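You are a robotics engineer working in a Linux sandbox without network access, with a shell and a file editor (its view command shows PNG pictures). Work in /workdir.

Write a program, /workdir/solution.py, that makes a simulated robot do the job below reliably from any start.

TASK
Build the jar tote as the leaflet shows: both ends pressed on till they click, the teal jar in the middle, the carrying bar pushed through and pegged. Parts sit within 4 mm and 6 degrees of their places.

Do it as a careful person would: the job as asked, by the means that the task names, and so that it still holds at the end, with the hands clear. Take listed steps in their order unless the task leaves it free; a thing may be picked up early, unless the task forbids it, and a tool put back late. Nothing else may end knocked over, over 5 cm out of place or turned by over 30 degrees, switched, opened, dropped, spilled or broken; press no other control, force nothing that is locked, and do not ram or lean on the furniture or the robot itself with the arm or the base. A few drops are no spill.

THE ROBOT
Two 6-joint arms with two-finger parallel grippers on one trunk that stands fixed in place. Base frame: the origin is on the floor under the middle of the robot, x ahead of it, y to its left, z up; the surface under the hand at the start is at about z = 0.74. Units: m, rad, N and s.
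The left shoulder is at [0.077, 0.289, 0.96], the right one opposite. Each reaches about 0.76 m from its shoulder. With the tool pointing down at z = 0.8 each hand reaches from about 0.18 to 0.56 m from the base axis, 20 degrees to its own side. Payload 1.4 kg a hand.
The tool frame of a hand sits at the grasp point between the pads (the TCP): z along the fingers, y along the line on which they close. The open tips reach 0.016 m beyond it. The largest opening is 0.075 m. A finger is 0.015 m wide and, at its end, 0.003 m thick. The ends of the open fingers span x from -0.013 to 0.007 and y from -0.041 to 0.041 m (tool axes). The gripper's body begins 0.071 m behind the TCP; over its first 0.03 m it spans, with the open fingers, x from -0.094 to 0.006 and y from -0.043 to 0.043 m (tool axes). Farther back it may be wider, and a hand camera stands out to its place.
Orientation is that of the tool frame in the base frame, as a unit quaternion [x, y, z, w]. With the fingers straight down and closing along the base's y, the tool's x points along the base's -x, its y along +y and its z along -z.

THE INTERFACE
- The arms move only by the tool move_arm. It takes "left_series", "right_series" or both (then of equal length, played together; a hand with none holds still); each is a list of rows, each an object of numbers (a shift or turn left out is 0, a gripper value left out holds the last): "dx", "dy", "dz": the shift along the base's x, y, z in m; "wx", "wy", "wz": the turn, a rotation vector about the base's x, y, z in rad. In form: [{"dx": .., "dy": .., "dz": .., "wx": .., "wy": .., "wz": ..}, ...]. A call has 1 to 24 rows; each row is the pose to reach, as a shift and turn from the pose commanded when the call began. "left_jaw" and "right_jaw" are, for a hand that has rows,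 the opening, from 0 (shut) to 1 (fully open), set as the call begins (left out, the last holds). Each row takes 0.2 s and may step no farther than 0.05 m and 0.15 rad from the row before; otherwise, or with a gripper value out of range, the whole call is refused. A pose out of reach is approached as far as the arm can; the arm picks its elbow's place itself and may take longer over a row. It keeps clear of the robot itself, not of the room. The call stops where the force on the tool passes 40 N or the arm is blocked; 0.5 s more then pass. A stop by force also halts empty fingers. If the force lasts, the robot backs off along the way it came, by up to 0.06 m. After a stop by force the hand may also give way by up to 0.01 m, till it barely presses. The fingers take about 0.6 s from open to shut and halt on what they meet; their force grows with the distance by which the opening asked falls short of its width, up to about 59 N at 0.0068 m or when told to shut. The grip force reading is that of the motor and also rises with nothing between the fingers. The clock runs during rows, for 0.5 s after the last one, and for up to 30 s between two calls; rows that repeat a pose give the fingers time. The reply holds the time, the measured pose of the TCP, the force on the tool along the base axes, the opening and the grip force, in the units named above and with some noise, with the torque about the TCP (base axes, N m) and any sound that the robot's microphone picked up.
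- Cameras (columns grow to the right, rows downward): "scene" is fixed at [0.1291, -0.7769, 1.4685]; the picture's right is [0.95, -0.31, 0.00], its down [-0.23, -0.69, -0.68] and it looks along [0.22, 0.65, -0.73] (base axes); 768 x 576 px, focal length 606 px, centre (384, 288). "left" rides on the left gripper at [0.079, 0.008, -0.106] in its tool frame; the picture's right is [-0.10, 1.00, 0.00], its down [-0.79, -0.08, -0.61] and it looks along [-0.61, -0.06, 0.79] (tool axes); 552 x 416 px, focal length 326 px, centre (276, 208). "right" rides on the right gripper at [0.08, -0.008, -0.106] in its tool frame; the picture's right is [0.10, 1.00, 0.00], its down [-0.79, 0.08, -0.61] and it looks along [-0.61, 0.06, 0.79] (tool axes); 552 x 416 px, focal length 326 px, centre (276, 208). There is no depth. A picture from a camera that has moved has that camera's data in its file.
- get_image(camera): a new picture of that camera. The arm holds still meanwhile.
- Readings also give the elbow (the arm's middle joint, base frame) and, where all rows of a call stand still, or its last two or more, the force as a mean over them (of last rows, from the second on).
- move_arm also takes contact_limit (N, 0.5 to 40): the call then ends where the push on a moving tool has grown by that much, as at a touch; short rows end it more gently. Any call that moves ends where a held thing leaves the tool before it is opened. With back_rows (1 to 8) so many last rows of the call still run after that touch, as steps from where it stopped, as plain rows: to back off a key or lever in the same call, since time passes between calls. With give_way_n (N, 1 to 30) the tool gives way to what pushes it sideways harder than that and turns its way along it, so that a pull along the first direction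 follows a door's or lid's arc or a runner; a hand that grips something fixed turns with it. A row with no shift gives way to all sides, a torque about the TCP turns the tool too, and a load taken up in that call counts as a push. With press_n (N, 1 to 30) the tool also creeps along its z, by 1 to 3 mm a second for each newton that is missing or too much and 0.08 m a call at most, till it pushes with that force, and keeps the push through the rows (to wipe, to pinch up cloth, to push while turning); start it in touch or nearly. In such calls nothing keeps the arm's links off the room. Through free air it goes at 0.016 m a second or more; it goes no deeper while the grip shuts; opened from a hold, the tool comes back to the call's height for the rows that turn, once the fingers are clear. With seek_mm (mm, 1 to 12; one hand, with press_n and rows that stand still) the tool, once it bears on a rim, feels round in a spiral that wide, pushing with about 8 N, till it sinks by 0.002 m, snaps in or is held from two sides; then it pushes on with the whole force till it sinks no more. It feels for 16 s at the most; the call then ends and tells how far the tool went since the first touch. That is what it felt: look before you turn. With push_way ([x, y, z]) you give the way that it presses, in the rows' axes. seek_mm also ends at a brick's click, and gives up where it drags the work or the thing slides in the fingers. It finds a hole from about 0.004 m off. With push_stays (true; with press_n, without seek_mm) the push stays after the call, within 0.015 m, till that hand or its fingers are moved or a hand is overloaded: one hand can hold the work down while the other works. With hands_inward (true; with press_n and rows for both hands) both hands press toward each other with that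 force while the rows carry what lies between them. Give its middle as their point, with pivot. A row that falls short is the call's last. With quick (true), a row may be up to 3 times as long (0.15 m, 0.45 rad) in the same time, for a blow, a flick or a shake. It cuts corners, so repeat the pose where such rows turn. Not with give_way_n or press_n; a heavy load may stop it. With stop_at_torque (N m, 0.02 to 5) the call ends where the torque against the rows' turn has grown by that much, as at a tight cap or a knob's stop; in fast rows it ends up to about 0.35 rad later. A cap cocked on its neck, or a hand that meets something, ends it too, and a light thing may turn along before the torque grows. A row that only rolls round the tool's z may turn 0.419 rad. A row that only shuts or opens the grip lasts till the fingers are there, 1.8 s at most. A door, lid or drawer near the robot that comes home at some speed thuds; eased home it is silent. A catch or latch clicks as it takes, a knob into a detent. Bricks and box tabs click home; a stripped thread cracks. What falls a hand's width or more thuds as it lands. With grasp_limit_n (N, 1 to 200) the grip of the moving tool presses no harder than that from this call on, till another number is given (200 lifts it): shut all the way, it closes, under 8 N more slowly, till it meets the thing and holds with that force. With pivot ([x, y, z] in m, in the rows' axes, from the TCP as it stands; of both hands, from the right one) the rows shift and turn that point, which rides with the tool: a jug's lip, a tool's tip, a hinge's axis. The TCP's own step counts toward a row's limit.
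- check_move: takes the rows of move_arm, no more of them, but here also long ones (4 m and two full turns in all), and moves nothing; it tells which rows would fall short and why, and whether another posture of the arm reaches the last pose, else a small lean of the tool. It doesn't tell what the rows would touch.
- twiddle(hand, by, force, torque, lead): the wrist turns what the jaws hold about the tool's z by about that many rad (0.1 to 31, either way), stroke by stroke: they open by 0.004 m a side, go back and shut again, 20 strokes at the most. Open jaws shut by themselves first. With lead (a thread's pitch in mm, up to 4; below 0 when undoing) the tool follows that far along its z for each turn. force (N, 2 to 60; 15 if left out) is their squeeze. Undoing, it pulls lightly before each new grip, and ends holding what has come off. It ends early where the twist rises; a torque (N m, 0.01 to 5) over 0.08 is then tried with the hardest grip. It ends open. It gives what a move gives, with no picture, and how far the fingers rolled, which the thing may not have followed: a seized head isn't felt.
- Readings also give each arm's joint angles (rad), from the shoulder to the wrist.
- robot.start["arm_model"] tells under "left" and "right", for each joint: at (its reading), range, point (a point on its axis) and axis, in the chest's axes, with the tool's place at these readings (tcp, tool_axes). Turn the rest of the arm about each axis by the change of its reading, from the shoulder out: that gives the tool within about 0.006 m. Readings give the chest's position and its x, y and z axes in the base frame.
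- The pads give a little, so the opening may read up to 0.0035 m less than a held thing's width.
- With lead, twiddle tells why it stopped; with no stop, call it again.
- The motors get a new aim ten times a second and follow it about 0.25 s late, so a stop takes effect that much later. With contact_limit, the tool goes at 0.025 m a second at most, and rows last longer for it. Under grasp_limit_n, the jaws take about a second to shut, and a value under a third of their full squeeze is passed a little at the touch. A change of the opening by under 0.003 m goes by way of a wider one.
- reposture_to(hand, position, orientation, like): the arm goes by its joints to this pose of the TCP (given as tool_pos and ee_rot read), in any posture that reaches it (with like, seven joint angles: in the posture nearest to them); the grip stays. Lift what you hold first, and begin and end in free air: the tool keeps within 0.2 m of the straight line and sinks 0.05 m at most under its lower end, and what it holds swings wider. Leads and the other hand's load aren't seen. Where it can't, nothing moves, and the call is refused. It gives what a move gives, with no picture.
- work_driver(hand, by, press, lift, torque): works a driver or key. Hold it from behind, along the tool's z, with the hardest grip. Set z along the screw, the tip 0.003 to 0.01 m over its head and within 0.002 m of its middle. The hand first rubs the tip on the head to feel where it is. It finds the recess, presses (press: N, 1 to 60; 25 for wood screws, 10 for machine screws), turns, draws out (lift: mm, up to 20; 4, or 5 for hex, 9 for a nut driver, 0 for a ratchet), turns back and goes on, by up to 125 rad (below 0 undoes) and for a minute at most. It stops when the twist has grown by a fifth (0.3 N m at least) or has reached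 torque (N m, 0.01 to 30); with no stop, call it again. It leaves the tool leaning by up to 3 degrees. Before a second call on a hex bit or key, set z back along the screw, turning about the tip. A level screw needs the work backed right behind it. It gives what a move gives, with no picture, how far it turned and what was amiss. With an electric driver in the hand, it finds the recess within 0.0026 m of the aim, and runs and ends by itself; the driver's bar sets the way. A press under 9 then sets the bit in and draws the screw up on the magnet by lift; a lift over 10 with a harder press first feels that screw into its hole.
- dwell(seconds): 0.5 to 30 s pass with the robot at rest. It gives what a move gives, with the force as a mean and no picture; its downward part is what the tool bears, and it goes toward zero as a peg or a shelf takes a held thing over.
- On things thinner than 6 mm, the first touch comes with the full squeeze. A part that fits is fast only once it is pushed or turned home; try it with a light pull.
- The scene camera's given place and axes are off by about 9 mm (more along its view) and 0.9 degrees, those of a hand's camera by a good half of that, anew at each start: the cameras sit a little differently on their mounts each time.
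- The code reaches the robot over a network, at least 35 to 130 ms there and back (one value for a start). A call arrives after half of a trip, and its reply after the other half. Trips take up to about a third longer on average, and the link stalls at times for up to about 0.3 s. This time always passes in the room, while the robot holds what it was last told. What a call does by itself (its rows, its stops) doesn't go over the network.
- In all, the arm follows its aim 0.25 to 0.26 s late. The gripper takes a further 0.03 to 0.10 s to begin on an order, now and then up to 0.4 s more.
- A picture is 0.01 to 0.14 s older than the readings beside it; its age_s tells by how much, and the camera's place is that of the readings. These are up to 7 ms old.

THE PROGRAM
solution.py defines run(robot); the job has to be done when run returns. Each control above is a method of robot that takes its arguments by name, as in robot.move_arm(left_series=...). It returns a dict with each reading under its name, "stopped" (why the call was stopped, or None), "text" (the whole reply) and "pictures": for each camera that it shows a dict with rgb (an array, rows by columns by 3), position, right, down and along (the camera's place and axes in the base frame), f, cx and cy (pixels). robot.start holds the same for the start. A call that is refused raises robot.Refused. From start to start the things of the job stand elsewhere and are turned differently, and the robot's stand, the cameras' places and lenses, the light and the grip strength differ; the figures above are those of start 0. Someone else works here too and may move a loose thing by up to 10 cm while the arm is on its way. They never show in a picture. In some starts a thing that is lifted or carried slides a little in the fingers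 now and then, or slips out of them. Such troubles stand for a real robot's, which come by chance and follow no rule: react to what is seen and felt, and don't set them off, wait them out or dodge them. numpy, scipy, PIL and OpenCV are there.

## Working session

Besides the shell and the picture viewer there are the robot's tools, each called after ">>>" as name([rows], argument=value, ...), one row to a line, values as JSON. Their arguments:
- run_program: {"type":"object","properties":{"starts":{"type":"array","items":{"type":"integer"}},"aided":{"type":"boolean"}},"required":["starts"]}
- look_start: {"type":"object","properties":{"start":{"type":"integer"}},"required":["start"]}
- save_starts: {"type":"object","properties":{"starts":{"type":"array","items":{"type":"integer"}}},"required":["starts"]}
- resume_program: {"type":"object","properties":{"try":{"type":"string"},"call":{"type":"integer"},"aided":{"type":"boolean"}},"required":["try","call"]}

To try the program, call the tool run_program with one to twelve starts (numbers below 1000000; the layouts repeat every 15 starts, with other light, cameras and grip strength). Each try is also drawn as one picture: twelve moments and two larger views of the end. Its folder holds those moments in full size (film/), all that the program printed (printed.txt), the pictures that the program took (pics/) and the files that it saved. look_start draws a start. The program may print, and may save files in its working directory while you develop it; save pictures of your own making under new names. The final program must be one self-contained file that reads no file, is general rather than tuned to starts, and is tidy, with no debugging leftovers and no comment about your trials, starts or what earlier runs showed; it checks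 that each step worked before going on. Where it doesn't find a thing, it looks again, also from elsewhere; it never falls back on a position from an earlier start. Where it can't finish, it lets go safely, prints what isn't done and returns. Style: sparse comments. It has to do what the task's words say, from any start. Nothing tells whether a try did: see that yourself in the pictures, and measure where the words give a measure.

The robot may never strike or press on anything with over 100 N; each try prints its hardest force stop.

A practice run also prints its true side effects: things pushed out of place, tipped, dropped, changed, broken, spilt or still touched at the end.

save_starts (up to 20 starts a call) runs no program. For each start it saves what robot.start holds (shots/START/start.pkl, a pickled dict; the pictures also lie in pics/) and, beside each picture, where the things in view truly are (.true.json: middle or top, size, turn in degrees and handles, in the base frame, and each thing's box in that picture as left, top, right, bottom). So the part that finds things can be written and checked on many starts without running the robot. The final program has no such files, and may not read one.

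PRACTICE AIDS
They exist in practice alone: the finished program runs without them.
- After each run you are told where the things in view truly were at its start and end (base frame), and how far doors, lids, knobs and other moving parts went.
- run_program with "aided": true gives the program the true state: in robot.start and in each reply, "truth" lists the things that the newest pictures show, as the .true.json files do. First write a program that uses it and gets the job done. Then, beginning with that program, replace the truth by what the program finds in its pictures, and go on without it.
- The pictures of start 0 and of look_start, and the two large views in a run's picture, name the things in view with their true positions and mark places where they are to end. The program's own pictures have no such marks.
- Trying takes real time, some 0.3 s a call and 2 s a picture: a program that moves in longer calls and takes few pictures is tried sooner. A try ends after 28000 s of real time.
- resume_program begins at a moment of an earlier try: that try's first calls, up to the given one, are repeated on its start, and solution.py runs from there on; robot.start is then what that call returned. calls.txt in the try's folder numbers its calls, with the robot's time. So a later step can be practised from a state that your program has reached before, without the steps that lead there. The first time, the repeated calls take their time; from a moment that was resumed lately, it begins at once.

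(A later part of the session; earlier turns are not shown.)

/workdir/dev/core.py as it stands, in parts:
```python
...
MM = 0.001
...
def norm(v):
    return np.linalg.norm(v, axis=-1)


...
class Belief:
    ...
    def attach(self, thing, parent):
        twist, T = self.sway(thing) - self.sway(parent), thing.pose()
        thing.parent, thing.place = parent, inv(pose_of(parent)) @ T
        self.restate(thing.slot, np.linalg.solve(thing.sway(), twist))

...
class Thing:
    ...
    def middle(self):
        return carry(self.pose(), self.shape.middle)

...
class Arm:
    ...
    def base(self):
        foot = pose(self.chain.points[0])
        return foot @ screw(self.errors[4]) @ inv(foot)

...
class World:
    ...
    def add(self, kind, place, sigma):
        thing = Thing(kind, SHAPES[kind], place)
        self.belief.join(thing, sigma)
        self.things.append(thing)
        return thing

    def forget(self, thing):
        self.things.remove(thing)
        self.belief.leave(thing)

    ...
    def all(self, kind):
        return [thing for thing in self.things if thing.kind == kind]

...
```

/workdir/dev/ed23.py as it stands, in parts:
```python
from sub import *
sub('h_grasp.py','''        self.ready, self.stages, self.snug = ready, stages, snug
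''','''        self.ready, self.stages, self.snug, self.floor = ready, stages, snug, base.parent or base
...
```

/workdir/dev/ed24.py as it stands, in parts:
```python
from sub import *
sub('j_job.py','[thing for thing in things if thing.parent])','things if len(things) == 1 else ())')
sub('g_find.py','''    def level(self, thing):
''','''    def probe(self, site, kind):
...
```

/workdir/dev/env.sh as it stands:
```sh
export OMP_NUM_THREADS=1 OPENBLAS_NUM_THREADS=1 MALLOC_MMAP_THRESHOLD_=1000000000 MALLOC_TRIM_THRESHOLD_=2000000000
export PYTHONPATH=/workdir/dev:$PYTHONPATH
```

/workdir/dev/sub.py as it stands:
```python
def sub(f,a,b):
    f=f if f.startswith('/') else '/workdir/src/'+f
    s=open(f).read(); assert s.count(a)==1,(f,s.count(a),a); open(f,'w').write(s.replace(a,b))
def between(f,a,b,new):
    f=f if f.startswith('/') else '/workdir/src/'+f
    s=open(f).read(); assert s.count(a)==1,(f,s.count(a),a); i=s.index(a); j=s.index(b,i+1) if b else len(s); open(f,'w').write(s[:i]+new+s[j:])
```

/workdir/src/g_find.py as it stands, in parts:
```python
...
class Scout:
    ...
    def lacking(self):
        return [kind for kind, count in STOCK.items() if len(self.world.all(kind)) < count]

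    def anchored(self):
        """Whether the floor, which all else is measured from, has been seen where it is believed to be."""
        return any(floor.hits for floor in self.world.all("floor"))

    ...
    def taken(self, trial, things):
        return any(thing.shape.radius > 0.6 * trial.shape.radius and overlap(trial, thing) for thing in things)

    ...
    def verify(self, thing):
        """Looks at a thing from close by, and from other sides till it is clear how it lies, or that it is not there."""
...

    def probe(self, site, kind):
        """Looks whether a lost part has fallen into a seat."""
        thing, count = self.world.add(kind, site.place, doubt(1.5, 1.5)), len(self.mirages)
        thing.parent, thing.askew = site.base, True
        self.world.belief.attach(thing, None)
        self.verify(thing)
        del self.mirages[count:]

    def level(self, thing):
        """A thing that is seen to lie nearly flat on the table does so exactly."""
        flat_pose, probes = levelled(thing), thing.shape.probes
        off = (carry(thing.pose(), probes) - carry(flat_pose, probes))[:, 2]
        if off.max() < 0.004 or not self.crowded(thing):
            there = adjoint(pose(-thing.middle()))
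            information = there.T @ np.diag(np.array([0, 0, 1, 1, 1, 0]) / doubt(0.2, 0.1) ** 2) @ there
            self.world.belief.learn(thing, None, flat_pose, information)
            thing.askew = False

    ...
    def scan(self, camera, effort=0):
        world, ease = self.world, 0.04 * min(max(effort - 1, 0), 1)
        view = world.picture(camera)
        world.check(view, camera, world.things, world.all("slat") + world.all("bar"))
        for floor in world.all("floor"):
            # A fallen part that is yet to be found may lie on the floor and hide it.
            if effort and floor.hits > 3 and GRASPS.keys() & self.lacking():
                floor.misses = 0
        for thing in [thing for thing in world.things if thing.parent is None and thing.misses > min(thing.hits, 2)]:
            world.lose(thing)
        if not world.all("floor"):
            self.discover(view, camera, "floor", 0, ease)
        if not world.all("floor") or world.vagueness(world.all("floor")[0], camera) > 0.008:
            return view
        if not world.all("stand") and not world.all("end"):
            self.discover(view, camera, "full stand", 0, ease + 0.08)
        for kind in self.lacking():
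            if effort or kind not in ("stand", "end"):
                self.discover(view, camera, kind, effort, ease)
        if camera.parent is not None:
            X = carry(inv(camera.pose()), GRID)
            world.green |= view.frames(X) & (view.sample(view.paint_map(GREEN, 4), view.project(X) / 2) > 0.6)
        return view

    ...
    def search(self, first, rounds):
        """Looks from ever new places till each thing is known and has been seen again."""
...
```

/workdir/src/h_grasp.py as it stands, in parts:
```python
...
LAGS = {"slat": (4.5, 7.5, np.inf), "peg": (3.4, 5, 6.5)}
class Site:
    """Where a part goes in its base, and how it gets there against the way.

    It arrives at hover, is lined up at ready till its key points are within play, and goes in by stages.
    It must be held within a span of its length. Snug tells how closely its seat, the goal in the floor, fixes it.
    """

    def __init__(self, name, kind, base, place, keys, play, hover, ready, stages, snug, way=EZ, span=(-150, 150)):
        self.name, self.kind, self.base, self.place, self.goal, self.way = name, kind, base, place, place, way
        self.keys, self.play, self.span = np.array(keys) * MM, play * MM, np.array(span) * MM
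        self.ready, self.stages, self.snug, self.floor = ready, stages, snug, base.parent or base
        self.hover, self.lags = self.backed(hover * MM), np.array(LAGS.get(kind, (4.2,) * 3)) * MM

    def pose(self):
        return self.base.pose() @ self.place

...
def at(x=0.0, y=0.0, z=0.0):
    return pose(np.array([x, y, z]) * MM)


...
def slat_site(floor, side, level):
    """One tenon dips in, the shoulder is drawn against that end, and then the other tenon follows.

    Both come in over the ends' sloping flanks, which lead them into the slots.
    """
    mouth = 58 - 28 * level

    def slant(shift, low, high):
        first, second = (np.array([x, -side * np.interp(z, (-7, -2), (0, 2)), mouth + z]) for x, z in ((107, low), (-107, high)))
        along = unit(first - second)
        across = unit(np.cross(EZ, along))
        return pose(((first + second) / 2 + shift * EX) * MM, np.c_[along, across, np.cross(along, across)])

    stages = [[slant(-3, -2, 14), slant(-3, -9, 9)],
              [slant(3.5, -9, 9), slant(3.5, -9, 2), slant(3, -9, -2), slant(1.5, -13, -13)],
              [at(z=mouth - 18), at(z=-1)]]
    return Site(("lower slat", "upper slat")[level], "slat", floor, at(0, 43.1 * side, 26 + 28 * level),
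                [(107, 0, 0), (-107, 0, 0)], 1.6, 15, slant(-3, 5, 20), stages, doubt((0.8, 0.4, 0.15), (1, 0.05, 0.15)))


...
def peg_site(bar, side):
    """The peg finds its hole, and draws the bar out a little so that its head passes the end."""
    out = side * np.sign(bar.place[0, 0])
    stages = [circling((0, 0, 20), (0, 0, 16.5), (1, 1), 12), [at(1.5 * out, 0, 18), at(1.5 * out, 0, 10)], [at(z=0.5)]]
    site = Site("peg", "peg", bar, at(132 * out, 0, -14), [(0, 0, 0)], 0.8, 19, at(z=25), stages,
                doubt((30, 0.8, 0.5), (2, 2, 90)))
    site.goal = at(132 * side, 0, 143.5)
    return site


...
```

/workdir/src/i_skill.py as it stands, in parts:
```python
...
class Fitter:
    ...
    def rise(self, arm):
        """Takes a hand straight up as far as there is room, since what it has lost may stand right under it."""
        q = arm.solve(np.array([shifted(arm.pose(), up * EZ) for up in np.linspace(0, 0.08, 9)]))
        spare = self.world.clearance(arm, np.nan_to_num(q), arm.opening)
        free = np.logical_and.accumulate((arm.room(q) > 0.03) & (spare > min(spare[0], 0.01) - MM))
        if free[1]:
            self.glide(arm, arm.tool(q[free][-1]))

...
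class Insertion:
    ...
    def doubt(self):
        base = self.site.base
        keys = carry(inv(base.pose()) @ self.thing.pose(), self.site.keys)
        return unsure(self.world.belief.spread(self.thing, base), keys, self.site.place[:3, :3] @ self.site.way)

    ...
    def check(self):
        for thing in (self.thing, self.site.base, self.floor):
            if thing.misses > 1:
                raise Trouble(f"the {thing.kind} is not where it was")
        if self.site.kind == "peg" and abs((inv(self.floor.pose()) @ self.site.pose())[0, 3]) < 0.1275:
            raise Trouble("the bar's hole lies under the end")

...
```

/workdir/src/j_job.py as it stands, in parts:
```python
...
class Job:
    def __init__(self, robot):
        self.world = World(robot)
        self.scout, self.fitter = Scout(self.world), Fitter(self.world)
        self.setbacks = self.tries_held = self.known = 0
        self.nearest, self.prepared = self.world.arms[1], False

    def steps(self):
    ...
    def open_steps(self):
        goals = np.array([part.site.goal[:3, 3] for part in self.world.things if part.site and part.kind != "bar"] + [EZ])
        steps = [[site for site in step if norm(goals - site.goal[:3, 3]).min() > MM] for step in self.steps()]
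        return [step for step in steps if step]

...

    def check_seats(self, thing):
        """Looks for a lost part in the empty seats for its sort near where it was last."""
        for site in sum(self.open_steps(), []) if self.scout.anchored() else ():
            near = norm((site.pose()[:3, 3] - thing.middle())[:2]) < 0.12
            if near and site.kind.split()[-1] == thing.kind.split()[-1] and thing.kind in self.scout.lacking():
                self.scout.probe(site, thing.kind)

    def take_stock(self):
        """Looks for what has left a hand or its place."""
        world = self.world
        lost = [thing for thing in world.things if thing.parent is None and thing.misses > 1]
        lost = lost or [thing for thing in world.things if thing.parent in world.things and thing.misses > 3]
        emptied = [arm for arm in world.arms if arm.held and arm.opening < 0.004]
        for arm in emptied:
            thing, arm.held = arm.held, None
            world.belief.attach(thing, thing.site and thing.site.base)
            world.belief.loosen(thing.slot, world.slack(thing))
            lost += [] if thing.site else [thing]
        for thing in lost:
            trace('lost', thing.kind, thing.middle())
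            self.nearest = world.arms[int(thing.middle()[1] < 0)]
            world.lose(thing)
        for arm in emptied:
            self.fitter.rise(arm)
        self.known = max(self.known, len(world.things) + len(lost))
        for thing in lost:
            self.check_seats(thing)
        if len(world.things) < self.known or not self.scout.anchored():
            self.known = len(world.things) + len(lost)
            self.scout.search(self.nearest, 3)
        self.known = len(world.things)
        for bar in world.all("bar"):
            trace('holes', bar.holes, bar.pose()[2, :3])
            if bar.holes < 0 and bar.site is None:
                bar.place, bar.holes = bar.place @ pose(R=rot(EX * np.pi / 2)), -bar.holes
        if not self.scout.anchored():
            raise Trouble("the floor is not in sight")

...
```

```bash
cd /workdir/dev; . ./env.sh; cat > ed25.py <<'EOF'
from sub import *
sub('j_job.py','''            self.known = len(world.things) + len(lost)
            self.scout.search(self.nearest, 3)''','''            self.scout.search(self.nearest, 3)''')
between('g_find.py','    def probe(self','    def level(self','''    def probe(self, kind, base, place):
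        """Looks whether a lost part has lodged at a place in a base."""
        world, others, count = self.world, self.world.all(kind), len(self.mirages)
        thing = world.add(kind, place, doubt(1.5, 1.5))
        thing.parent, thing.askew = base, True
        world.belief.attach(thing, None)
        try:
            self.verify(thing)
        finally:
            del self.mirages[count:]
            if thing in world.things and (thing.hits < 3 or self.taken(thing, others)):
                world.forget(thing)

''')
between('j_job.py','    def check_seats(self','    def take_stock','''    def check_seats(self, thing):
        """Looks for a lost part in the empty seats for its sort near where it was last."""
        for site in sum(self.open_steps(), []) if self.scout.anchored() else ():
            if site.kind.split()[-1] == thing.kind.split()[-1] and norm((site.pose()[:3, 3] - thing.middle())[:2]) < 0.075:
                for lodging in site.lodgings:
                    if thing.kind in self.scout.lacking():
                        self.scout.probe(thing.kind, site.base, site.place @ lodging)

''')
sub('h_grasp.py','''    It must be held within a span of its length. Snug tells how closely its seat, the goal in the floor, fixes it.
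''','''    It must be held within a span of its length. Snug tells how closely its seat, the goal in the floor, fixes it.
    A part that falls there may come to rest at one of the lodgings.
''')
sub('h_grasp.py','''np.array(LAGS.get(kind, (4.2,) * 3)) * MM
''','''np.array(LAGS.get(kind, (4.2,) * 3)) * MM
        self.lodgings = [np.eye(4)]
''')
sub('h_grasp.py','''    return Site(("lower slat", "upper slat")[level], "slat", floor, at(0, 43.1 * side, 26 + 28 * level),
                [(107, 0, 0), (-107, 0, 0)], 1.6, 15, slant(-3, 5, 20), stages, doubt((0.8, 0.4, 0.15), (1, 0.05, 0.15)))
''','''    site = Site(("lower slat", "upper slat")[level], "slat", floor, at(0, 43.1 * side, 26 + 28 * level),
                [(107, 0, 0), (-107, 0, 0)], 1.6, 15, slant(-3, 5, 20), stages, doubt((0.8, 0.4, 0.15), (1, 0.05, 0.15)))
    site.lodgings += [slant(0, -mouth, 0), slant(0, 0, -mouth), slant(0, 0, 0)]
    return site
''')
sub('h_grasp.py','''    site.goal = at(132 * side, 0, 143.5)
''','''    site.goal = at(132 * side, 0, 143.5)
    site.lodgings.append(at(z=11))
''')
sub('g_find.py','''        world.check(view, camera, world.things, world.all("slat") + world.all("bar"))''',
'''        world.check(view, camera, world.things, [slat for slat in world.all("slat") if not slat.site] + world.all("bar"))''')
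EOF
python ed25.py && python build.py && cat > plan.json <<'EOF'
{"301": ["end", 1, 1], "286": ["slat", 0, 1], "287": ["slat", 2, 1], "289": ["jar", 0, 1], "290": ["teal jar", 0, 1], "293": ["peg", 0, 0], "284": ["peg", 1, 0], "288": ["slat", 3, 1]}
EOF
for s in 286 288 292; do echo == $s; grep -v "\] look \|\] watch\|\] holes\|wide\|confirm\|after\|near\|  in \|seen\|checkpoint" ../runs/050_start$s/live.txt | sed -n '/DROP/,$p' | cut -c1-150 | head -40; grep -A2 DROP ../runs/050_start$s/live.txt | tail -1; done
```

```text
2751 lines
== 286
[112 t211 c17] DROP slat 29 29 [ 0.48 -0.07  0.87]
[114 t216 c17] TROUBLE dev drop
[114 t216 c17] lost slat [ 0.48 -0.07  0.86]
[147 t295 c33] found slat [ 0.5  -0.04  0.76] [-0.22  0.97  0.11] 0.82 0.41 123 merit 0.03 1
[150 t305 c34] verified slat 0 1 7.38 [ 0.5  -0.04  0.76] [-0.22  0.97  0.11]
[153 t311 c37] found slat [0.48 0.36 0.79] [ 0.05  0.86 -0.5 ] 0.83 0.57 80 merit -0.04 1
[161 t331 c38] verified slat 0 0 31.68 [0.48 0.36 0.79] [ 0.05  0.86 -0.5 ]
[165 t337 c45] found slat [0.67 0.4  0.76] [-0.01  0.95 -0.32] 0.84 0.59 55 merit 0.03 1
[170 t355 c45] verified slat 0 1 41.13 [0.67 0.4  0.76] [-0.01  0.95 -0.32]
[174 t368 c49] found slat [ 0.44 -0.07  0.82] [-0.38  0.92 -0.13] 0.75 0.46 88 merit -0.03 0.25
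[177 t380 c50] verified slat 0 1 7.487 [ 0.44 -0.07  0.82] [-0.38  0.92 -0.13]
[181 t392 c53] found slat [ 0.63 -0.12  0.77] [ 0.04  0.96 -0.29] 0.73 0.42 93 merit -0.10 0.25
[184 t403 c54] verified slat 0 1 8.978 [ 0.63 -0.12  0.77] [ 0.04  0.96 -0.29]
[203 t463 c79] found slat [0.64 0.41 0.76] [ 0.09  0.88 -0.46] 0.76 0.55 59 merit -0.03 1
[210 t482 c80] verified slat 0 1 30.34 [0.64 0.41 0.76] [ 0.09  0.88 -0.46]
[213 t488 c84] found slat [0.43 0.41 0.76] [-0.15  0.94 -0.32] 0.75 0.63 90 merit -0.03 1
[222 t510 c85] verified slat 0 0 36.75 [0.43 0.41 0.76] [-0.15  0.94 -0.32]
[246 t585 c122] plan slat 1.333 left [-45.   0.  14.] [ 0.17  0.   -0.98] tip 0
[252 t602 c122] at grasp [-0.4 -0.3  0.7  0.   0.1  0.1]
[253 t604 c122] width 0.0111
[260 t623 c123]    hover [[-1.1, 1.4, -2.8], [-1.0, 1.1, -1.2]] tilt [-0.2  0.4  0.1] sd 0.45  F [-4.   3.7 -0.8]
[262 t625 c124]    high [[0.4, 1.5, -0.5], [0.4, 0.6, 0.2]] tilt [-0.3  0.2  0.2] sd 0.40  F [ 2.9 -2.4 -0.4]
[276 t654 c125] left [ 0.4 -0.4  0.   0.3  0.  -0.1] 0 True
[278 t661 c125] UNDONE ['lower slat', 'upper slat', 'upper slat', 'jar', 'teal jar', 'jar', "bar's first end", 'peg', 'peg'] troubles 1 MB 162
[114 t216 c17]    after [ 0.49 -0.12  0.87] [([0.576, -0.059, 0.754], 0), ([0.62, -0.039, 0.754], 0), ([0.482, -0.071, 0.78], 0), ([0.353, 0.271, 0.754], 0)]
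== 288
[217 t384 c32] DROP slat 10 10 [ 0.5  -0.06  0.86]
[219 t388 c33] TROUBLE dev drop
[219 t388 c33] lost slat [ 0.5  -0.06  0.87]
[225 t403 c35] found slat [0.39 0.44 0.75] [-0.05  0.9   0.43] 0.83 0.60 99 merit 0.05 1
[229 t415 c36] verified slat 0 1 25.4 [0.39 0.44 0.75] [-0.05  0.9   0.43]
[258 t485 c54] found slat [0.54 0.43 0.75] [ 0.1   0.95 -0.29] 0.85 0.58 67 merit -0.03 1
[262 t497 c55] verified slat 0 1 37.77 [0.54 0.43 0.75] [ 0.1   0.95 -0.29]
[265 t503 c58] found slat [0.52 0.37 0.79] [0.11 0.87 0.48] 0.85 0.66 100 merit 0.05 1
[269 t516 c59] verified slat 0 1 10.1 [0.52 0.37 0.79] [0.11 0.87 0.48]
[273 t522 c65] found slat [0.59 0.44 0.75] [-0.04  0.95  0.31] 0.87 0.65 61 merit 0.00 1
[277 t538 c65] verified slat 0 1 34.63 [0.59 0.44 0.75] [-0.04  0.95  0.31]
[283 t554 c72] found slat [ 0.56 -0.02  0.77] [0.16 0.99 0.  ] 0.82 0.79 79 merit -0.09 0.25
[289 t576 c74] verified slat 0 1 15.51 [ 0.56 -0.02  0.77] [0.16 0.99 0.  ]
[308 t633 c97] found slat [ 0.53 -0.03  0.79] [-0.22  0.96 -0.14] 0.87 0.81 123 merit 0.00 1
[316 t659 c100] verified slat 3 0 4.225 [ 0.54 -0.06  0.79] [-0.14  0.76 -0.63]
[316 t659 c101] plan slat inf left [-90.   0.  14.] [ 0.64  0.   -0.77] tip 0
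[318 t665 c102] verified slat 0 1 4.226 [ 0.54 -0.06  0.79] [-0.14  0.76 -0.63]
[318 t665 c102] TROUBLE no hand can take the slat
[322 t674 c105] found slat [0.41 0.42 0.76] [-0.02  0.86  0.51] 0.80 0.61 98 merit 0.02 1
[329 t692 c106] verified slat 0 1 30.85 [0.41 0.42 0.76] [-0.02  0.86  0.51]
[358 t765 c126] found slat [0.33 0.32 0.82] [-0.45  0.86 -0.23] 0.88 0.62 75 merit 0.02 1
[365 t788 c128] verified slat 0 1 24.48 [0.33 0.32 0.82] [-0.45  0.86 -0.23]
[368 t795 c133] found slat [0.36 0.41 0.77] [ 0.08  0.85 -0.52] 0.93 0.56 79 merit 0.01 1
[373 t813 c133] verified slat 0 1 35.22 [0.36 0.41 0.77] [ 0.08  0.85 -0.52]
[377 t820 c141] found slat [0.47 0.33 0.81] [-0.35  0.93  0.06] 0.76 0.59 39 merit -0.04 0.25
[381 t839 c142] verified slat 0 1 11.29 [0.47 0.33 0.81] [-0.35  0.93  0.06]
[386 t855 c151] found slat [ 0.54 -0.01  0.79] [-0.12  0.11  0.99] 0.87 0.61 74 merit -0.05 0.25
[394 t881 c155] verified slat 3 0 3.322 [ 0.5  -0.04  0.83] [-0.01 -0.03  1.  ]
[394 t881 c160] plan slat 4.96 right [-75.   0.  14.] [ 0.17  0.   -0.98] tip 0
[402 t903 c160] at grasp [-0.  -0.3  0.9 -0.1 -0.2 -0.1]
[403 t905 c160] width 0.0119
[407 t913 c161]    hover [[1.6, -0.1, -3.2], [1.5, 1.0, -3.9]] tilt [-0.1 -0.2 -0.3] sd 0.41  F [-2.3 -1.2 -0.2]
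[409 t915 c162]    high [[-0.9, 1.0, 1.2], [-0.9, 1.3, 0.8]] tilt [ 0.3 -0.1 -0.1] sd 0.35  F [5.2 0.4 0.1]
[422 t936 c163] left [-0.4  0.2  0.  -0.6 -0.   0. ] 0 True
[425 t947 c164] UNDONE ['jar', 'teal jar', 'jar', "bar's first end", 'peg', 'peg'] troubles 2 MB 225
[219 t388 c33]    after [ 0.5  -0.11  0.88] [([0.497, -0.066, 0.78], 0), ([0.498, -0.064, 0.824], 7), ([0.411, -0.071, 0.78], 0), ([0.411, -0.07, 0.808], 0)]
== 292
[325 t606 c55] DROP bar 24 24 [ 0.37 -0.28  0.9 ]
[326 t607 c55]    >>  thud 
[327 t610 c55] TROUBLE dev drop
[327 t610 c55] lost bar [ 0.37 -0.28  0.9 ]
[335 t631 c58] found bar [ 0.37 -0.26  0.75] [-0.    1.    0.04] 0.91 0.80 168 merit 0.06 0.25
[344 t653 c61] verified bar 2 1 4.281 [ 0.37 -0.29  0.74] [-0.11  0.96 -0.25]
[344 t653 c62] plan bar inf left [-120.    0.    2.] [ 0.71  0.   -0.71] tip 0
[349 t665 c65] verified bar 2 0 0.7707 [ 0.38 -0.25  0.74] [ 0.17  0.81 -0.56]
[349 t665 c65] TROUBLE no hand can take the bar
[349 t665 c65] lost peg [ 0.39 -0.31  0.77]
[355 t678 c67] found peg [ 0.42 -0.31  0.75] [-1.    0.    0.01] 0.91 0.76 40 merit 0.10 0.25
[360 t691 c68] verified peg 2 0 0.3466 [ 0.42 -0.31  0.75] [-1. -0.  0.]
[360 t691 c70] plan bar inf left [-120.    0.    2.] [ 0.71  0.   -0.71] tip 0
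[362 t698 c71] verified bar 0 1 4.517 [ 0.36 -0.21  0.73] [ 0.07  0.83 -0.55]
[362 t698 c71] TROUBLE no hand can take the bar
[368 t710 c74] found bar [ 0.37 -0.27  0.75] [0.02 1.   0.05] 0.88 0.76 157 merit 0.07 0.25
[373 t723 c76] verified bar 2 0 0.6281 [ 0.37 -0.27  0.75] [ 0.02  1.   -0.01]
[373 t723 c79] plan bar 7.725 right [-90.  -3.   0.] [0. 1. 0.] tip 0
[379 t738 c80] at grasp [-0.1 -0.9 -1.1 -0.3 -0.1 -0.3]
[380 t740 c80] width 0.0154
[382 t743 c80] lost bar [ 0.36 -0.27  0.79]
[383 t744 c80]    >> stopped in row 1 (right hand): the held thing left the tool; the commanded pose is now the measured one {'stopped in row 1 (right
[383 t744 c80] TROUBLE the right arm was stopped: stopped in row 1 (right hand): the held thing left the tool; the commanded pose is now the measured 
[395 t770 c88] found bar [ 0.37 -0.29  0.75] [-0.    1.   -0.06] 0.89 0.74 194 merit 0.11 0.25
[402 t793 c91] verified bar 2 0 0.6351 [ 0.37 -0.29  0.75] [-0.01  1.   -0.05]
[402 t793 c91] plan bar 2.578 right [60.  0.  2.] [ 0.  0. -1.] tip 0
[409 t809 c91] at grasp [-0.3  0.6  0.5  0.1  0.  -0.2]
[410 t811 c91] width 0.0152
[416 t824 c92]    hover [[-1.6, -2.3, -3.0]] tilt [ 0.2  0.3 -0.3] sd 7.81 [np.float64(0.0), np.float64(-0.0)] F [ 2.9 -0.2  0.4]
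[421 t833 c94]    view [[3.1, -0.2, -0.8]] tilt [ 0.8 -0.1  0. ] sd 1.13 [np.float64(0.0), np.float64(-0.0)] F [ 2.8 -1.3 -0.8]
[424 t840 c95]    view [[3.3, 0.7, -0.7]] tilt [ 1.  -0.   0.1] sd 0.36 [np.float64(0.0), np.float64(-0.0)] F [ 2.8 -1.3 -0.8]
[424 t840 c95]    high [[3.3, 0.7, -0.7]] tilt [ 1.  -0.   0.1] sd 0.36 [np.float64(0.0), np.float64(-0.0)] F [ 2.8 -1.3 -0.8]
[447 t872 c96] left [ 0.9 -0.5 -0.3 -0.   0.2 -0.4] 0 True
[451 t884 c96] UNDONE ['bar', 'peg', 'peg'] troubles 5 MB 221
[326 t607 c55]    after [ 0.38 -0.32  0.91] [([0.367, -0.284, 0.753], 2)]
```

```bash
cd /workdir/dev; . ./env.sh; cat > ed26.py <<'EOF'
from sub import *
sub('j_job.py','''        for arm in emptied:
            self.fitter.rise(arm)
        self.known = max(self.known, len(world.things) + len(lost))
        for thing in lost:
            self.check_seats(thing)
''','''        self.known, self.missing = max(self.known, len(world.things) + len(lost)), self.missing + lost
        for arm in emptied:
            self.fitter.rise(arm)
        while self.missing:
            self.check_seats(self.missing.pop())
''')
sub('j_job.py','''        self.nearest, self.prepared = self.world.arms[1], False
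''','''        self.nearest, self.missing, self.prepared = self.world.arms[1], [], False
''')
EOF
python ed26.py && python build.py
```

```text
2751 lines
```

>>> run_program(starts=[301,286,287,288,289,290,293,284], aided=true)

```text
start 301: the program ran to its end; ended at 158 s after 71 calls; force stops 0; side effects: tt floor is still touched; tt end0 is still touched; picture: runs/051_start301/film.png
truly, at the start (base frame, m): tote floor middle [0.439, -0.076, 0.751], turned -82.0 degrees; turned peg middle [0.328, -0.275, 0.766], turned 73.0 degrees; turned peg middle [0.282, -0.466, 0.766], turned -100.0 degrees; side slat middle [0.576, -0.059, 0.754], turned -89.0 degrees; side slat middle [0.62, -0.039, 0.754], turned -92.0 degrees; side slat middle [0.294, 0.154, 0.754], turned 87.0 degrees; side slat middle [0.353, 0.271, 0.754], turned 94.0 degrees; painted jar middle [0.592, -0.336, 0.77], turned 25.0 degrees; painted jar middle [0.329, -0.33, 0.77], turned 2.0 degrees; painted jar middle [0.484, -0.337, 0.77], turned 36.0 degrees; carrying bar middle [0.463, -0.24, 0.748], turned 1.0 degrees; tote end middle [0.517, 0.255, 0.833], turned -53.0 degrees; tote end middle [0.559, 0.199, 0.833], turned -53.0 degrees; slotted stand middle [0.538, 0.227, 0.758], turned -53.0 degrees; peg block middle [0.345, -0.405, 0.754], turned -90.0 degrees
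truly, at the end (base frame, m): tote floor middle [0.184, -0.005, 0.856], turned 1.0 degrees; turned peg middle [0.328, -0.275, 0.766], turned 73.0 degrees; turned peg middle [0.282, -0.466, 0.766], turned -100.0 degrees; side slat middle [0.576, -0.059, 0.754], turned -89.0 degrees; side slat middle [0.62, -0.039, 0.754], turned -92.0 degrees; side slat middle [0.294, 0.154, 0.754], turned 87.0 degrees; side slat middle [0.353, 0.271, 0.754], turned 94.0 degrees; painted jar middle [0.592, -0.336, 0.77], turned 25.0 degrees; painted jar middle [0.329, -0.33, 0.77], turned 2.0 degrees; painted jar middle [0.484, -0.337, 0.77], turned 36.0 degrees; carrying bar middle [0.463, -0.24, 0.748], turned 1.0 degrees; tote end middle [0.327, 0.004, 0.868], turned 1.0 degrees; tote end middle [0.559, 0.199, 0.833], turned -53.0 degrees; peg block middle [0.345, -0.405, 0.754], turned -90.0 degrees; slotted stand middle [0.538, 0.227, 0.758], turned -53.0 degrees; small pink t-shirt middle [0.422, -0.606, 0.766]
56 TROUBLE out of the left arm's reach
63 TROUBLE the left arm was stopped: out of reach
64 TROUBLE the left arm was stopped: out of reach
65 TROUBLE the left arm was stopped: out of reach
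66 TROUBLE the left arm was stopped: out of reach
67 TROUBLE the left arm was stopped: out of reach
68 TROUBLE the left arm was stopped: out of reach
69 TROUBLE the left arm was stopped: out of reach
70 TROUBLE the left arm was stopped: out of reach
71 TROUBLE the left arm was stopped: out of reach
71 UNDONE ['end', 'end', 'lower slat', 'lower slat', 'upper slat', 'upper slat', 'jar', 'teal jar',  troubles 9 MB 204

start 286: the program ran to its end; ended at 303 s after 150 calls; force stops 0; side effects: none; picture: runs/051_start286/film.png
truly, at the start (base frame, m): tote floor middle [0.439, -0.076, 0.751], turned -82.0 degrees; turned peg middle [0.328, -0.275, 0.766], turned 73.0 degrees; turned peg middle [0.282, -0.466, 0.766], turned -100.0 degrees; side slat middle [0.576, -0.059, 0.754], turned -89.0 degrees; side slat middle [0.62, -0.039, 0.754], turned -92.0 degrees; side slat middle [0.294, 0.154, 0.754], turned 87.0 degrees; side slat middle [0.353, 0.271, 0.754], turned 94.0 degrees; painted jar middle [0.592, -0.336, 0.77], turned 25.0 degrees; painted jar middle [0.329, -0.33, 0.77], turned 2.0 degrees; painted jar middle [0.484, -0.337, 0.77], turned 36.0 degrees; carrying bar middle [0.463, -0.24, 0.748], turned 1.0 degrees; tote end middle [0.517, 0.255, 0.833], turned -53.0 degrees; tote end middle [0.559, 0.199, 0.833], turned -53.0 degrees; peg block middle [0.345, -0.405, 0.754], turned -90.0 degrees; slotted stand middle [0.538, 0.227, 0.758], turned -53.0 degrees
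truly, at the end (base frame, m): tote floor middle [0.439, -0.076, 0.751], turned -82.0 degrees; turned peg middle [0.328, -0.275, 0.766], turned 73.0 degrees; turned peg middle [0.282, -0.466, 0.766], turned -100.0 degrees; side slat middle [0.576, -0.059, 0.754], turned -89.0 degrees; side slat middle [0.62, -0.039, 0.754], turned -92.0 degrees; side slat middle [0.396, -0.082, 0.78], turned 98.0 degrees; side slat middle [0.353, 0.271, 0.754], turned 94.0 degrees; painted jar middle [0.592, -0.336, 0.77], turned 25.0 degrees; painted jar middle [0.329, -0.33, 0.77], turned 2.0 degrees; painted jar middle [0.484, -0.337, 0.77], turned 36.0 degrees; carrying bar middle [0.463, -0.24, 0.748], turned 1.0 degrees; tote end middle [0.455, -0.19, 0.838], turned -82.0 degrees; tote end middle [0.423, 0.038, 0.838], turned -82.0 degrees; peg block middle [0.345, -0.405, 0.754], turned -90.0 degrees; small pink t-shirt middle [0.422, -0.606, 0.766]; slotted stand middle [0.538, 0.227, 0.758], turned -53.0 degrees
99 TROUBLE dev drop
142 UNDONE ['lower slat', 'upper slat', 'upper slat', 'jar', 'teal jar', 'jar', "bar's first end", 'p troubles 1 MB 160

start 287: the program ran to its end; ended at 434 s after 217 calls; force stops 0; side effects: none; picture: runs/051_start287/film.png
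truly, at the start (base frame, m): tote floor middle [0.411, -0.065, 0.751], turned -98.0 degrees; turned peg middle [0.264, -0.322, 0.766], turned 137.0 degrees; turned peg middle [0.299, -0.486, 0.766], turned 41.0 degrees; side slat middle [0.526, -0.049, 0.754], turned -81.0 degrees; side slat middle [0.597, -0.046, 0.754], turned -86.0 degrees; side slat middle [0.279, 0.177, 0.754], turned -92.0 degrees; side slat middle [0.421, 0.22, 0.754], turned -83.0 degrees; painted jar middle [0.506, -0.341, 0.77], turned 32.0 degrees; painted jar middle [0.321, -0.298, 0.77], turned 6.0 degrees; painted jar middle [0.421, -0.304, 0.77], turned -2.0 degrees; carrying bar middle [0.464, -0.24, 0.748], turned 0.0 degrees; tote end middle [0.53, 0.246, 0.833], turned -72.0 degrees; tote end middle [0.552, 0.179, 0.833], turned -72.0 degrees; slotted stand middle [0.541, 0.213, 0.758], turned -72.0 degrees; peg block middle [0.345, -0.405, 0.754], turned -90.0 degrees
truly, at the end (base frame, m): tote floor middle [0.41, -0.065, 0.751], turned -98.0 degrees; turned peg middle [0.264, -0.322, 0.766], turned 137.0 degrees; turned peg middle [0.299, -0.486, 0.766], turned 41.0 degrees; side slat middle [0.453, -0.07, 0.78], turned -98.0 degrees; side slat middle [0.597, -0.046, 0.754], turned -86.0 degrees; side slat middle [0.367, -0.06, 0.78], turned -98.0 degrees; side slat middle [0.367, -0.06, 0.808], turned -98.0 degrees; painted jar middle [0.506, -0.341, 0.77], turned 32.0 degrees; painted jar middle [0.321, -0.298, 0.77], turned 6.0 degrees; painted jar middle [0.421, -0.304, 0.77], turned -2.0 degrees; carrying bar middle [0.464, -0.24, 0.748], turned 0.0 degrees; tote end middle [0.426, 0.049, 0.838], turned -98.0 degrees; tote end middle [0.395, -0.179, 0.838],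 turned -98.0 degrees; peg block middle [0.345, -0.405, 0.754], turned -90.0 degrees; small pink t-shirt middle [0.422, -0.606, 0.766]; slotted stand middle [0.541, 0.213, 0.758], turned -72.0 degrees
165 TROUBLE dev drop
209 UNDONE ['upper slat', 'jar', 'teal jar', 'jar', "bar's first end", 'peg', 'peg'] troubles 1 MB 159

start 288: the program ran to its end; ended at 496 s after 261 calls; force stops 0; side effects: none; picture: runs/051_start288/film.png
truly, at the start (base frame, m): tote floor middle [0.454, -0.069, 0.751], turned -87.0 degrees; turned peg middle [0.329, -0.458, 0.766], turned 49.0 degrees; turned peg middle [0.348, -0.393, 0.772], turned 9.0 degrees; side slat middle [0.555, -0.078, 0.754], turned -86.0 degrees; side slat middle [0.599, -0.042, 0.754], turned -87.0 degrees; side slat middle [0.326, 0.135, 0.754], turned 102.0 degrees; side slat middle [0.532, 0.343, 0.754], turned -14.0 degrees; painted jar middle [0.561, -0.305, 0.77], turned 49.0 degrees; painted jar middle [0.331, -0.308, 0.77], turned -32.0 degrees; painted jar middle [0.445, -0.321, 0.77], turned 31.0 degrees; carrying bar middle [0.418, -0.243, 0.748], turned 1.0 degrees; tote end middle [0.555, 0.226, 0.833], turned -107.0 degrees; tote end middle [0.534, 0.16, 0.833], turned -107.0 degrees; slotted stand middle [0.545, 0.193, 0.758], turned -107.0 degrees; peg block middle [0.322, -0.397, 0.754], turned -81.0 degrees
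truly, at the end (base frame, m): tote floor middle [0.453, -0.069, 0.751], turned -87.0 degrees; turned peg middle [0.329, -0.458, 0.766], turned 49.0 degrees; turned peg middle [0.348, -0.393, 0.772], turned 9.0 degrees; side slat middle [0.496, -0.066, 0.78], turned -86.0 degrees; side slat middle [0.496, -0.067, 0.808], turned -87.0 degrees; side slat middle [0.411, -0.071, 0.78], turned 94.0 degrees; side slat middle [0.411, -0.072, 0.808], turned -87.0 degrees; painted jar middle [0.561, -0.305, 0.77], turned 49.0 degrees; painted jar middle [0.331, -0.308, 0.77], turned -32.0 degrees; painted jar middle [0.445, -0.321, 0.77], turned 31.0 degrees; carrying bar middle [0.418, -0.243, 0.748], turned 1.0 degrees; tote end middle [0.446, 0.046, 0.838], turned -86.0 degrees; tote end middle [0.46, -0.184, 0.838], turned -87.0 degrees; peg block middle [0.322, -0.397, 0.754], turned -81.0 degrees; small pink t-shirt middle [0.422, -0.606, 0.766]; slotted stand middle [0.543, 0.19, 0.758], turned -107.0 degrees
208 TROUBLE dev drop
219 TROUBLE the slat is not where it was
253 UNDONE ['jar', 'teal jar', 'jar', "bar's first end", 'peg', 'peg'] troubles 2 MB 156

start 289: the program ran to its end; ended at 674 s after 313 calls; force stops 0; side effects: none; picture: runs/051_start289/film.png
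truly, at the start (base frame, m): tote floor middle [0.384, 0.016, 0.751], turned -128.0 degrees; turned peg middle [0.266, -0.309, 0.766], turned 137.0 degrees; turned peg middle [0.273, -0.195, 0.766], turned 57.0 degrees; side slat middle [0.551, 0.039, 0.754], turned -83.0 degrees; side slat middle [0.596, 0.052, 0.754], turned -90.0 degrees; side slat middle [0.301, 0.316, 0.754], turned -82.0 degrees; side slat middle [0.417, 0.303, 0.754], turned -93.0 degrees; painted jar middle [0.51, -0.255, 0.77], turned -29.0 degrees; painted jar middle [0.327, -0.214, 0.77], turned -10.0 degrees; painted jar middle [0.406, -0.233, 0.77], turned -2.0 degrees; carrying bar middle [0.45, -0.146, 0.748], turned -1.0 degrees; tote end middle [0.521, 0.389, 0.833], turned -92.0 degrees; tote end middle [0.519, 0.319, 0.833], turned -92.0 degrees; peg block middle [0.345, -0.305, 0.754], turned -90.0 degrees; slotted stand middle [0.52, 0.354, 0.758], turned -92.0 degrees
truly, at the end (base frame, m): tote floor middle [0.384, 0.017, 0.751], turned -128.0 degrees; turned peg middle [0.266, -0.309, 0.766], turned 137.0 degrees; turned peg middle [0.273, -0.195, 0.766], turned 57.0 degrees; side slat middle [0.417, -0.01, 0.808], turned -128.0 degrees; side slat middle [0.351, 0.044, 0.808], turned -128.0 degrees; side slat middle [0.417, -0.01, 0.78], turned -128.0 degrees; side slat middle [0.35, 0.043, 0.78], turned 52.0 degrees; painted jar middle [0.51, -0.255, 0.77], turned -29.0 degrees; painted jar middle [0.327, -0.214, 0.77], turned -10.0 degrees; painted jar middle [0.422, 0.068, 0.785], turned 87.0 degrees; carrying bar middle [0.45, -0.146, 0.748], turned -1.0 degrees; tote end middle [0.455, 0.107, 0.838], turned -129.0 degrees; tote end middle [0.313, -0.073, 0.838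], turned -129.0 degrees; small pink t-shirt middle [0.422, -0.506, 0.766]; peg block middle [0.345, -0.305, 0.754], turned -90.0 degrees; slotted stand middle [0.52, 0.354, 0.758], turned -92.0 degrees
111 TROUBLE the slat is not where it was
219 TROUBLE dev drop
233 TROUBLE no hand can take the jar
239 TROUBLE no hand can take the jar
244 TROUBLE the jar is not where it was
256 TROUBLE the jar is not where it was
267 TROUBLE the jar is not where it was
278 TROUBLE the jar is not where it was
291 TROUBLE the jar is not where it was
303 TROUBLE the jar is not where it was
305 UNDONE ['jar', 'teal jar', 'jar', "bar's first end", 'peg', 'peg'] troubles 10 MB 227

start 290: the program ran to its end; ended at 537 s after 264 calls; force stops 0; side effects: none; picture: runs/051_start290/film.png
truly, at the start (base frame, m): tote floor middle [0.443, 0.0, 0.751], turned 85.0 degrees; turned peg middle [0.26, -0.102, 0.766], turned -31.0 degrees; turned peg middle [0.326, -0.102, 0.766], turned -88.0 degrees; side slat middle [0.547, -0.019, 0.754], turned -91.0 degrees; side slat middle [0.593, 0.04, 0.754], turned -86.0 degrees; side slat middle [0.32, 0.291, 0.754], turned -90.0 degrees; side slat middle [0.354, 0.331, 0.754], turned 92.0 degrees; painted jar middle [0.517, -0.261, 0.77], turned 152.0 degrees; painted jar middle [0.317, -0.278, 0.77], turned 114.0 degrees; painted jar middle [0.43, -0.247, 0.77], turned -84.0 degrees; carrying bar middle [0.477, -0.174, 0.748], turned -2.0 degrees; tote end middle [0.503, 0.318, 0.833], turned -102.0 degrees; tote end middle [0.488, 0.25, 0.833], turned -102.0 degrees; slotted stand middle [0.496, 0.284, 0.758], turned -102.0 degrees; peg block middle [0.345, -0.355, 0.754], turned -90.0 degrees
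truly, at the end (base frame, m): tote floor middle [0.443, 0.0, 0.751], turned 85.0 degrees; turned peg middle [0.26, -0.102, 0.766], turned -31.0 degrees; turned peg middle [0.326, -0.102, 0.766], turned -88.0 degrees; side slat middle [0.4, 0.004, 0.808], turned -95.0 degrees; side slat middle [0.486, -0.004, 0.808], turned -95.0 degrees; side slat middle [0.486, -0.004, 0.78], turned 85.0 degrees; side slat middle [0.401, 0.004, 0.78], turned -95.0 degrees; painted jar middle [0.517, -0.261, 0.77], turned 152.0 degrees; painted jar middle [0.443, -0.001, 0.782], turned 125.0 degrees; painted jar middle [0.45, 0.069, 0.782], turned 30.0 degrees; carrying bar middle [0.477, -0.174, 0.748], turned -2.0 degrees; tote end middle [0.433, -0.115, 0.838], turned 85.0 degrees; tote end middle [0.454, 0.114, 0.838], turned -95.0 degrees; peg block middle [0.345, -0.355, 0.754], turned -90.0 degrees; slotted stand middle [0.496, 0.284, 0.758], turned -102.0 degrees; small pink t-shirt middle [0.422, -0.556, 0.766]
245 TROUBLE dev drop
256 UNDONE ['jar', "bar's first end", 'peg', 'peg'] troubles 1 MB 146

start 293: the program ran to its end; ended at 1186 s after 565 calls; force stops 0; side effects: none; picture: runs/051_start293/film.png
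truly, at the start (base frame, m): tote floor middle [0.434, -0.069, 0.751], turned -87.0 degrees; turned peg middle [0.262, -0.386, 0.766], turned 23.0 degrees; turned peg middle [0.313, -0.175, 0.766], turned 57.0 degrees; side slat middle [0.542, -0.076, 0.754], turned 90.0 degrees; side slat middle [0.605, -0.067, 0.754], turned -87.0 degrees; side slat middle [0.276, 0.215, 0.754], turned -89.0 degrees; side slat middle [0.5, 0.33, 0.754], turned -177.0 degrees; painted jar middle [0.508, -0.329, 0.77], turned 102.0 degrees; painted jar middle [0.285, -0.311, 0.77], turned -35.0 degrees; painted jar middle [0.37, -0.313, 0.77], turned -27.0 degrees; carrying bar middle [0.45, -0.245, 0.748], turned 0.0 degrees; tote end middle [0.531, 0.201, 0.833], turned -106.0 degrees; tote end middle [0.512, 0.134, 0.833], turned -106.0 degrees; slotted stand middle [0.521, 0.168, 0.758], turned -106.0 degrees; peg block middle [0.345, -0.405, 0.754], turned -90.0 degrees
truly, at the end (base frame, m): tote floor middle [0.434, -0.069, 0.751], turned -87.0 degrees; turned peg middle [0.427, 0.061, 0.91], turned -155.0 degrees; turned peg middle [0.44, -0.2, 0.91], turned -98.0 degrees; side slat middle [0.391, -0.071, 0.808], turned 93.0 degrees; side slat middle [0.477, -0.067, 0.808], turned -87.0 degrees; side slat middle [0.391, -0.072, 0.78], turned -87.0 degrees; side slat middle [0.476, -0.067, 0.78], turned 93.0 degrees; painted jar middle [0.429, 0.0, 0.782], turned -128.0 degrees; painted jar middle [0.434, -0.069, 0.782], turned -34.0 degrees; painted jar middle [0.437, -0.137, 0.782], turned 166.0 degrees; carrying bar middle [0.433, -0.07, 0.897], turned -87.0 degrees; tote end middle [0.428, 0.046, 0.838], turned -87.0 degrees; tote end middle [0.439, -0.184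, 0.838], turned -87.0 degrees; peg block middle [0.345, -0.405, 0.754], turned -90.0 degrees; small pink t-shirt middle [0.422, -0.606, 0.766]; slotted stand middle [0.52, 0.165, 0.758], turned -106.0 degrees
270 TROUBLE the right arm was stopped: stopped in row 11 (right hand): the held thing left the tool; t
327 TROUBLE something is in the bar's first end's way
414 TROUBLE dev drop
479 TROUBLE no hand can take the peg
483 TROUBLE no hand can take the peg
486 TROUBLE no hand can take the peg
557 UNDONE [] troubles 6 MB 234

start 284: the program ran to its end; ended at 905 s after 456 calls; force stops 0; side effects: none; picture: runs/051_start284/film.png
truly, at the start (base frame, m): tote floor middle [0.422, -0.08, 0.751], turned -90.0 degrees; turned peg middle [0.35, -0.337, 0.766], turned 25.0 degrees; turned peg middle [0.399, -0.284, 0.766], turned 71.0 degrees; side slat middle [0.304, -0.05, 0.754], turned 91.0 degrees; side slat middle [0.522, -0.068, 0.754], turned -82.0 degrees; side slat middle [0.302, 0.252, 0.754], turned -94.0 degrees; side slat middle [0.443, 0.25, 0.754], turned 100.0 degrees; painted jar middle [0.544, -0.342, 0.77], turned 20.0 degrees; painted jar middle [0.296, -0.294, 0.77], turned -91.0 degrees; painted jar middle [0.462, -0.36, 0.77], turned -34.0 degrees; carrying bar middle [0.45, -0.245, 0.748], turned 0.0 degrees; tote end middle [0.567, 0.265, 0.833], turned -86.0 degrees; tote end middle [0.572, 0.195, 0.833], turned -86.0 degrees; peg block middle [0.345, -0.405, 0.754], turned -90.0 degrees; leaflet middle [0.714, -0.1, 0.873], turned -89.0 degrees; slotted stand middle [0.57, 0.23, 0.758], turned -86.0 degrees
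truly, at the end (base frame, m): tote floor middle [0.421, -0.08, 0.751], turned -90.0 degrees; turned peg middle [0.422, 0.053, 0.91], turned 7.0 degrees; turned peg middle [0.421, -0.21, 0.91], turned 135.0 degrees; side slat middle [0.378, -0.08, 0.78], turned 90.0 degrees; side slat middle [0.464, -0.079, 0.78], turned -90.0 degrees; side slat middle [0.378, -0.08, 0.808], turned 90.0 degrees; side slat middle [0.464, -0.08, 0.808], turned 90.0 degrees; painted jar middle [0.421, -0.148, 0.782], turned -149.0 degrees; painted jar middle [0.42, -0.08, 0.782], turned -91.0 degrees; painted jar middle [0.421, -0.011, 0.782], turned 106.0 degrees; carrying bar middle [0.422, -0.078, 0.897], turned -90.0 degrees; tote end middle [0.421, 0.035, 0.838], turned -90.0 degrees; tote end middle [0.42, -0.195, 0.838], turned -90.0 degrees; peg block middle [0.345, -0.405, 0.754], turned -90.0 degrees; small pink t-shirt middle [0.422, -0.606, 0.766]; slotted stand middle [0.569, 0.23, 0.758], turned -86.0 degrees
431 TROUBLE dev drop
448 UNDONE [] troubles 1 MB 158
```

```bash
cd /workdir; cp final_045.py solution.py; sed -n '/plan/,$p' runs/051_start301/live.txt | cut -c1-230 | head -70
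```

```text
[27 t53 c14] plan end 1.205 left [  0.   0. 146.] [ 0.77  0.   -0.64] tip 0
[29 t57 c14] look left end+*0.93/1.0/169 end+0.81/1.0/90
[29 t57 c14] confirm [0.16 1.55 0.07]
[31 t60 c14] look left end+*0.90/1.0/251 end+0.96/1.0/70
[31 t60 c14] confirm [-0.15 -0.06  0.13]
[32 t62 c14] at grasp [-0.5 -0.2 -0.7 -0.   0.1 -0.1]
[33 t64 c14] width 0.0437
[35 t67 c14] look left end+*0.92/1.0/271
[35 t67 c14] == checkpoint 0
[35 t67 c14] holes 4 [ 0. -0.  1.]
[39 t80 c15]    wide end 0.29 272 -> 0.96 265 [ 0.5 -3.6 11.6 -4.2  0.5  0.2]
[39 t80 c15] look left flo?* end+*0.96/1.0/265
[39 t80 c15]    hover [[4.4, -3.1, -15.8], [4.0, -3.1, -16.3]] tilt [-0.8 -2.7  0.6] sd 2.05  F [-3.6  4.  -0.9]
[41 t84 c15] look left flo?* end+*0.97/1.0/265
[41 t84 c15] watch 59 [0.36 0.37 0.38 0.39]
[44 t91 c16] look right flo+*0.96/0.7/133 sla+0.91/0.8/44 bar+0.99/0.9/219 end+*1.00/0.9/293
[44 t91 c16]    view [[-3.6, -1.1, -3.8], [-3.5, -1.1, -4.1]] tilt [-0.4  0.9 -0.2] sd 0.29  F [ 0.4  1.4 -1.5]
[44 t91 c16]    high [[-3.6, -1.1, -3.8], [-3.5, -1.1, -4.1]] tilt [-0.4  0.9 -0.2] sd 0.29  F [ 0.4  1.4 -1.5]
[45 t96 c16]    near [[-1.3, -1.4, 1.3], [-1.4, -1.4, 1.2]] tilt [-0.1  0.3  0. ] sd 1.11  F [ 4.8 -5.1 -1. ]
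[47 t100 c16]    near [[-1.4, -0.8, -0.6], [-1.5, -0.8, -0.6]] tilt [-0.1  0.1  0.2] sd 1.36  F [ 3.2 -3.7 -0.2]
[49 t104 c16]    near [[-3.4, -2.1, -1.2], [-3.2, -2.1, -1.3]] tilt [-0.2  0.5 -0.2] sd 1.53  F [-1.7  1.5 -2.6]
[51 t108 c16]    near [[-0.0, -0.2, 0.6], [-0.1, -0.2, 0.7]] tilt [ 0.1 -0.2  0.1] sd 1.66  F [ 4.4 -4.4 -0.2]
[52 t108 c16] look right flo+*0.96/0.7/129 sla+0.94/0.8/47 bar+0.99/0.9/217 end+*0.99/0.9/296
[52 t108 c16]    seen [[-0.1, -0.1, -0.4], [-0.2, -0.1, -0.4]] tilt [ 0.1 -0.2  0.1] sd 0.27  F [ 4.4 -4.4 -0.2]
[53 t112 c16]    in [[0.6, 0.7, 2.7], [0.7, 0.7, 2.9]] tilt [ 0.2 -0.2 -0.1] sd 0.60  F [ 6.8 -6.3  1.1]
[54 t113 c16]    press 4 [[-2.5, -0.9, 1.4], [-2.6, -0.9, 1.4]] tilt [0.  0.2 0.1] sd 1.05  F [ 1.9 -1.3  0.7]
[55 t114 c16]    >>  snap 
[55 t114 c16]    press 8 [[-4.4, -1.3, -4.2], [-4.5, -1.3, -4.4]] tilt [-0.3  0.9  0. ] sd 1.17  F [-3.8  3.4  5.7]
[56 t116 c16] TROUBLE out of the left arm's reach
[56 t116 c16] == checkpoint 1
[56 t116 c16] holes 4 [ 0. -0.  1.]
[56 t116 c18] regrasp 0 inf 6.11 94
[61 t132 c19]    swept end 0.00 0 -> 0.85 219 [-46.1   0.   -0.3   0.   18.    0. ]
[61 t132 c19] look left end+*0.85/0.9/219
[63 t142 c19] TROUBLE the left arm was stopped: out of reach
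[63 t142 c19] == checkpoint 2
[63 t142 c19] holes 4 [ 0. -0.  1.]
[64 t143 c19] TROUBLE the left arm was stopped: out of reach
[64 t143 c19] == checkpoint 3
[64 t143 c19] holes 4 [ 0. -0.  1.]
[64 t143 c21] regrasp 0 inf 6.24 95
[65 t145 c21] TROUBLE the left arm was stopped: out of reach
[65 t145 c21] == checkpoint 4
[65 t145 c21] holes 4 [ 0. -0.  1.]
[65 t145 c22] regrasp 0 inf 18.32 95
[66 t147 c22] TROUBLE the left arm was stopped: out of reach
[66 t147 c22] == checkpoint 5
[66 t147 c22] holes 4 [ 0. -0.  1.]
[66 t147 c23] regrasp 0 inf 18.27 92
[67 t149 c23] TROUBLE the left arm was stopped: out of reach
[67 t149 c23] == checkpoint 6
[67 t149 c23] holes 4 [ 0. -0.  1.]
[67 t149 c24] regrasp 0 inf 18.27 99
[68 t152 c25] TROUBLE the left arm was stopped: out of reach
[68 t152 c25] == checkpoint 7
[68 t152 c25] holes 4 [ 0. -0.  1.]
[68 t152 c26] regrasp 0 inf 18.15 100
[69 t154 c26] TROUBLE the left arm was stopped: out of reach
[69 t154 c26] == checkpoint 8
[69 t154 c26] holes 4 [ 0. -0.  1.]
[69 t154 c27] regrasp 0 inf 18.29 109
[70 t156 c28] TROUBLE the left arm was stopped: out of reach
[70 t156 c29] regrasp 0 inf 18.16 117
[71 t158 c29] TROUBLE the left arm was stopped: out of reach
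[71 t158 c29] UNDONE ['end', 'end', 'lower slat', 'lower slat', 'upper slat', 'upper slat', 'jar', 'teal jar', 'jar', "bar's first end", 'peg', 'peg'] troubles 9 MB 204
```

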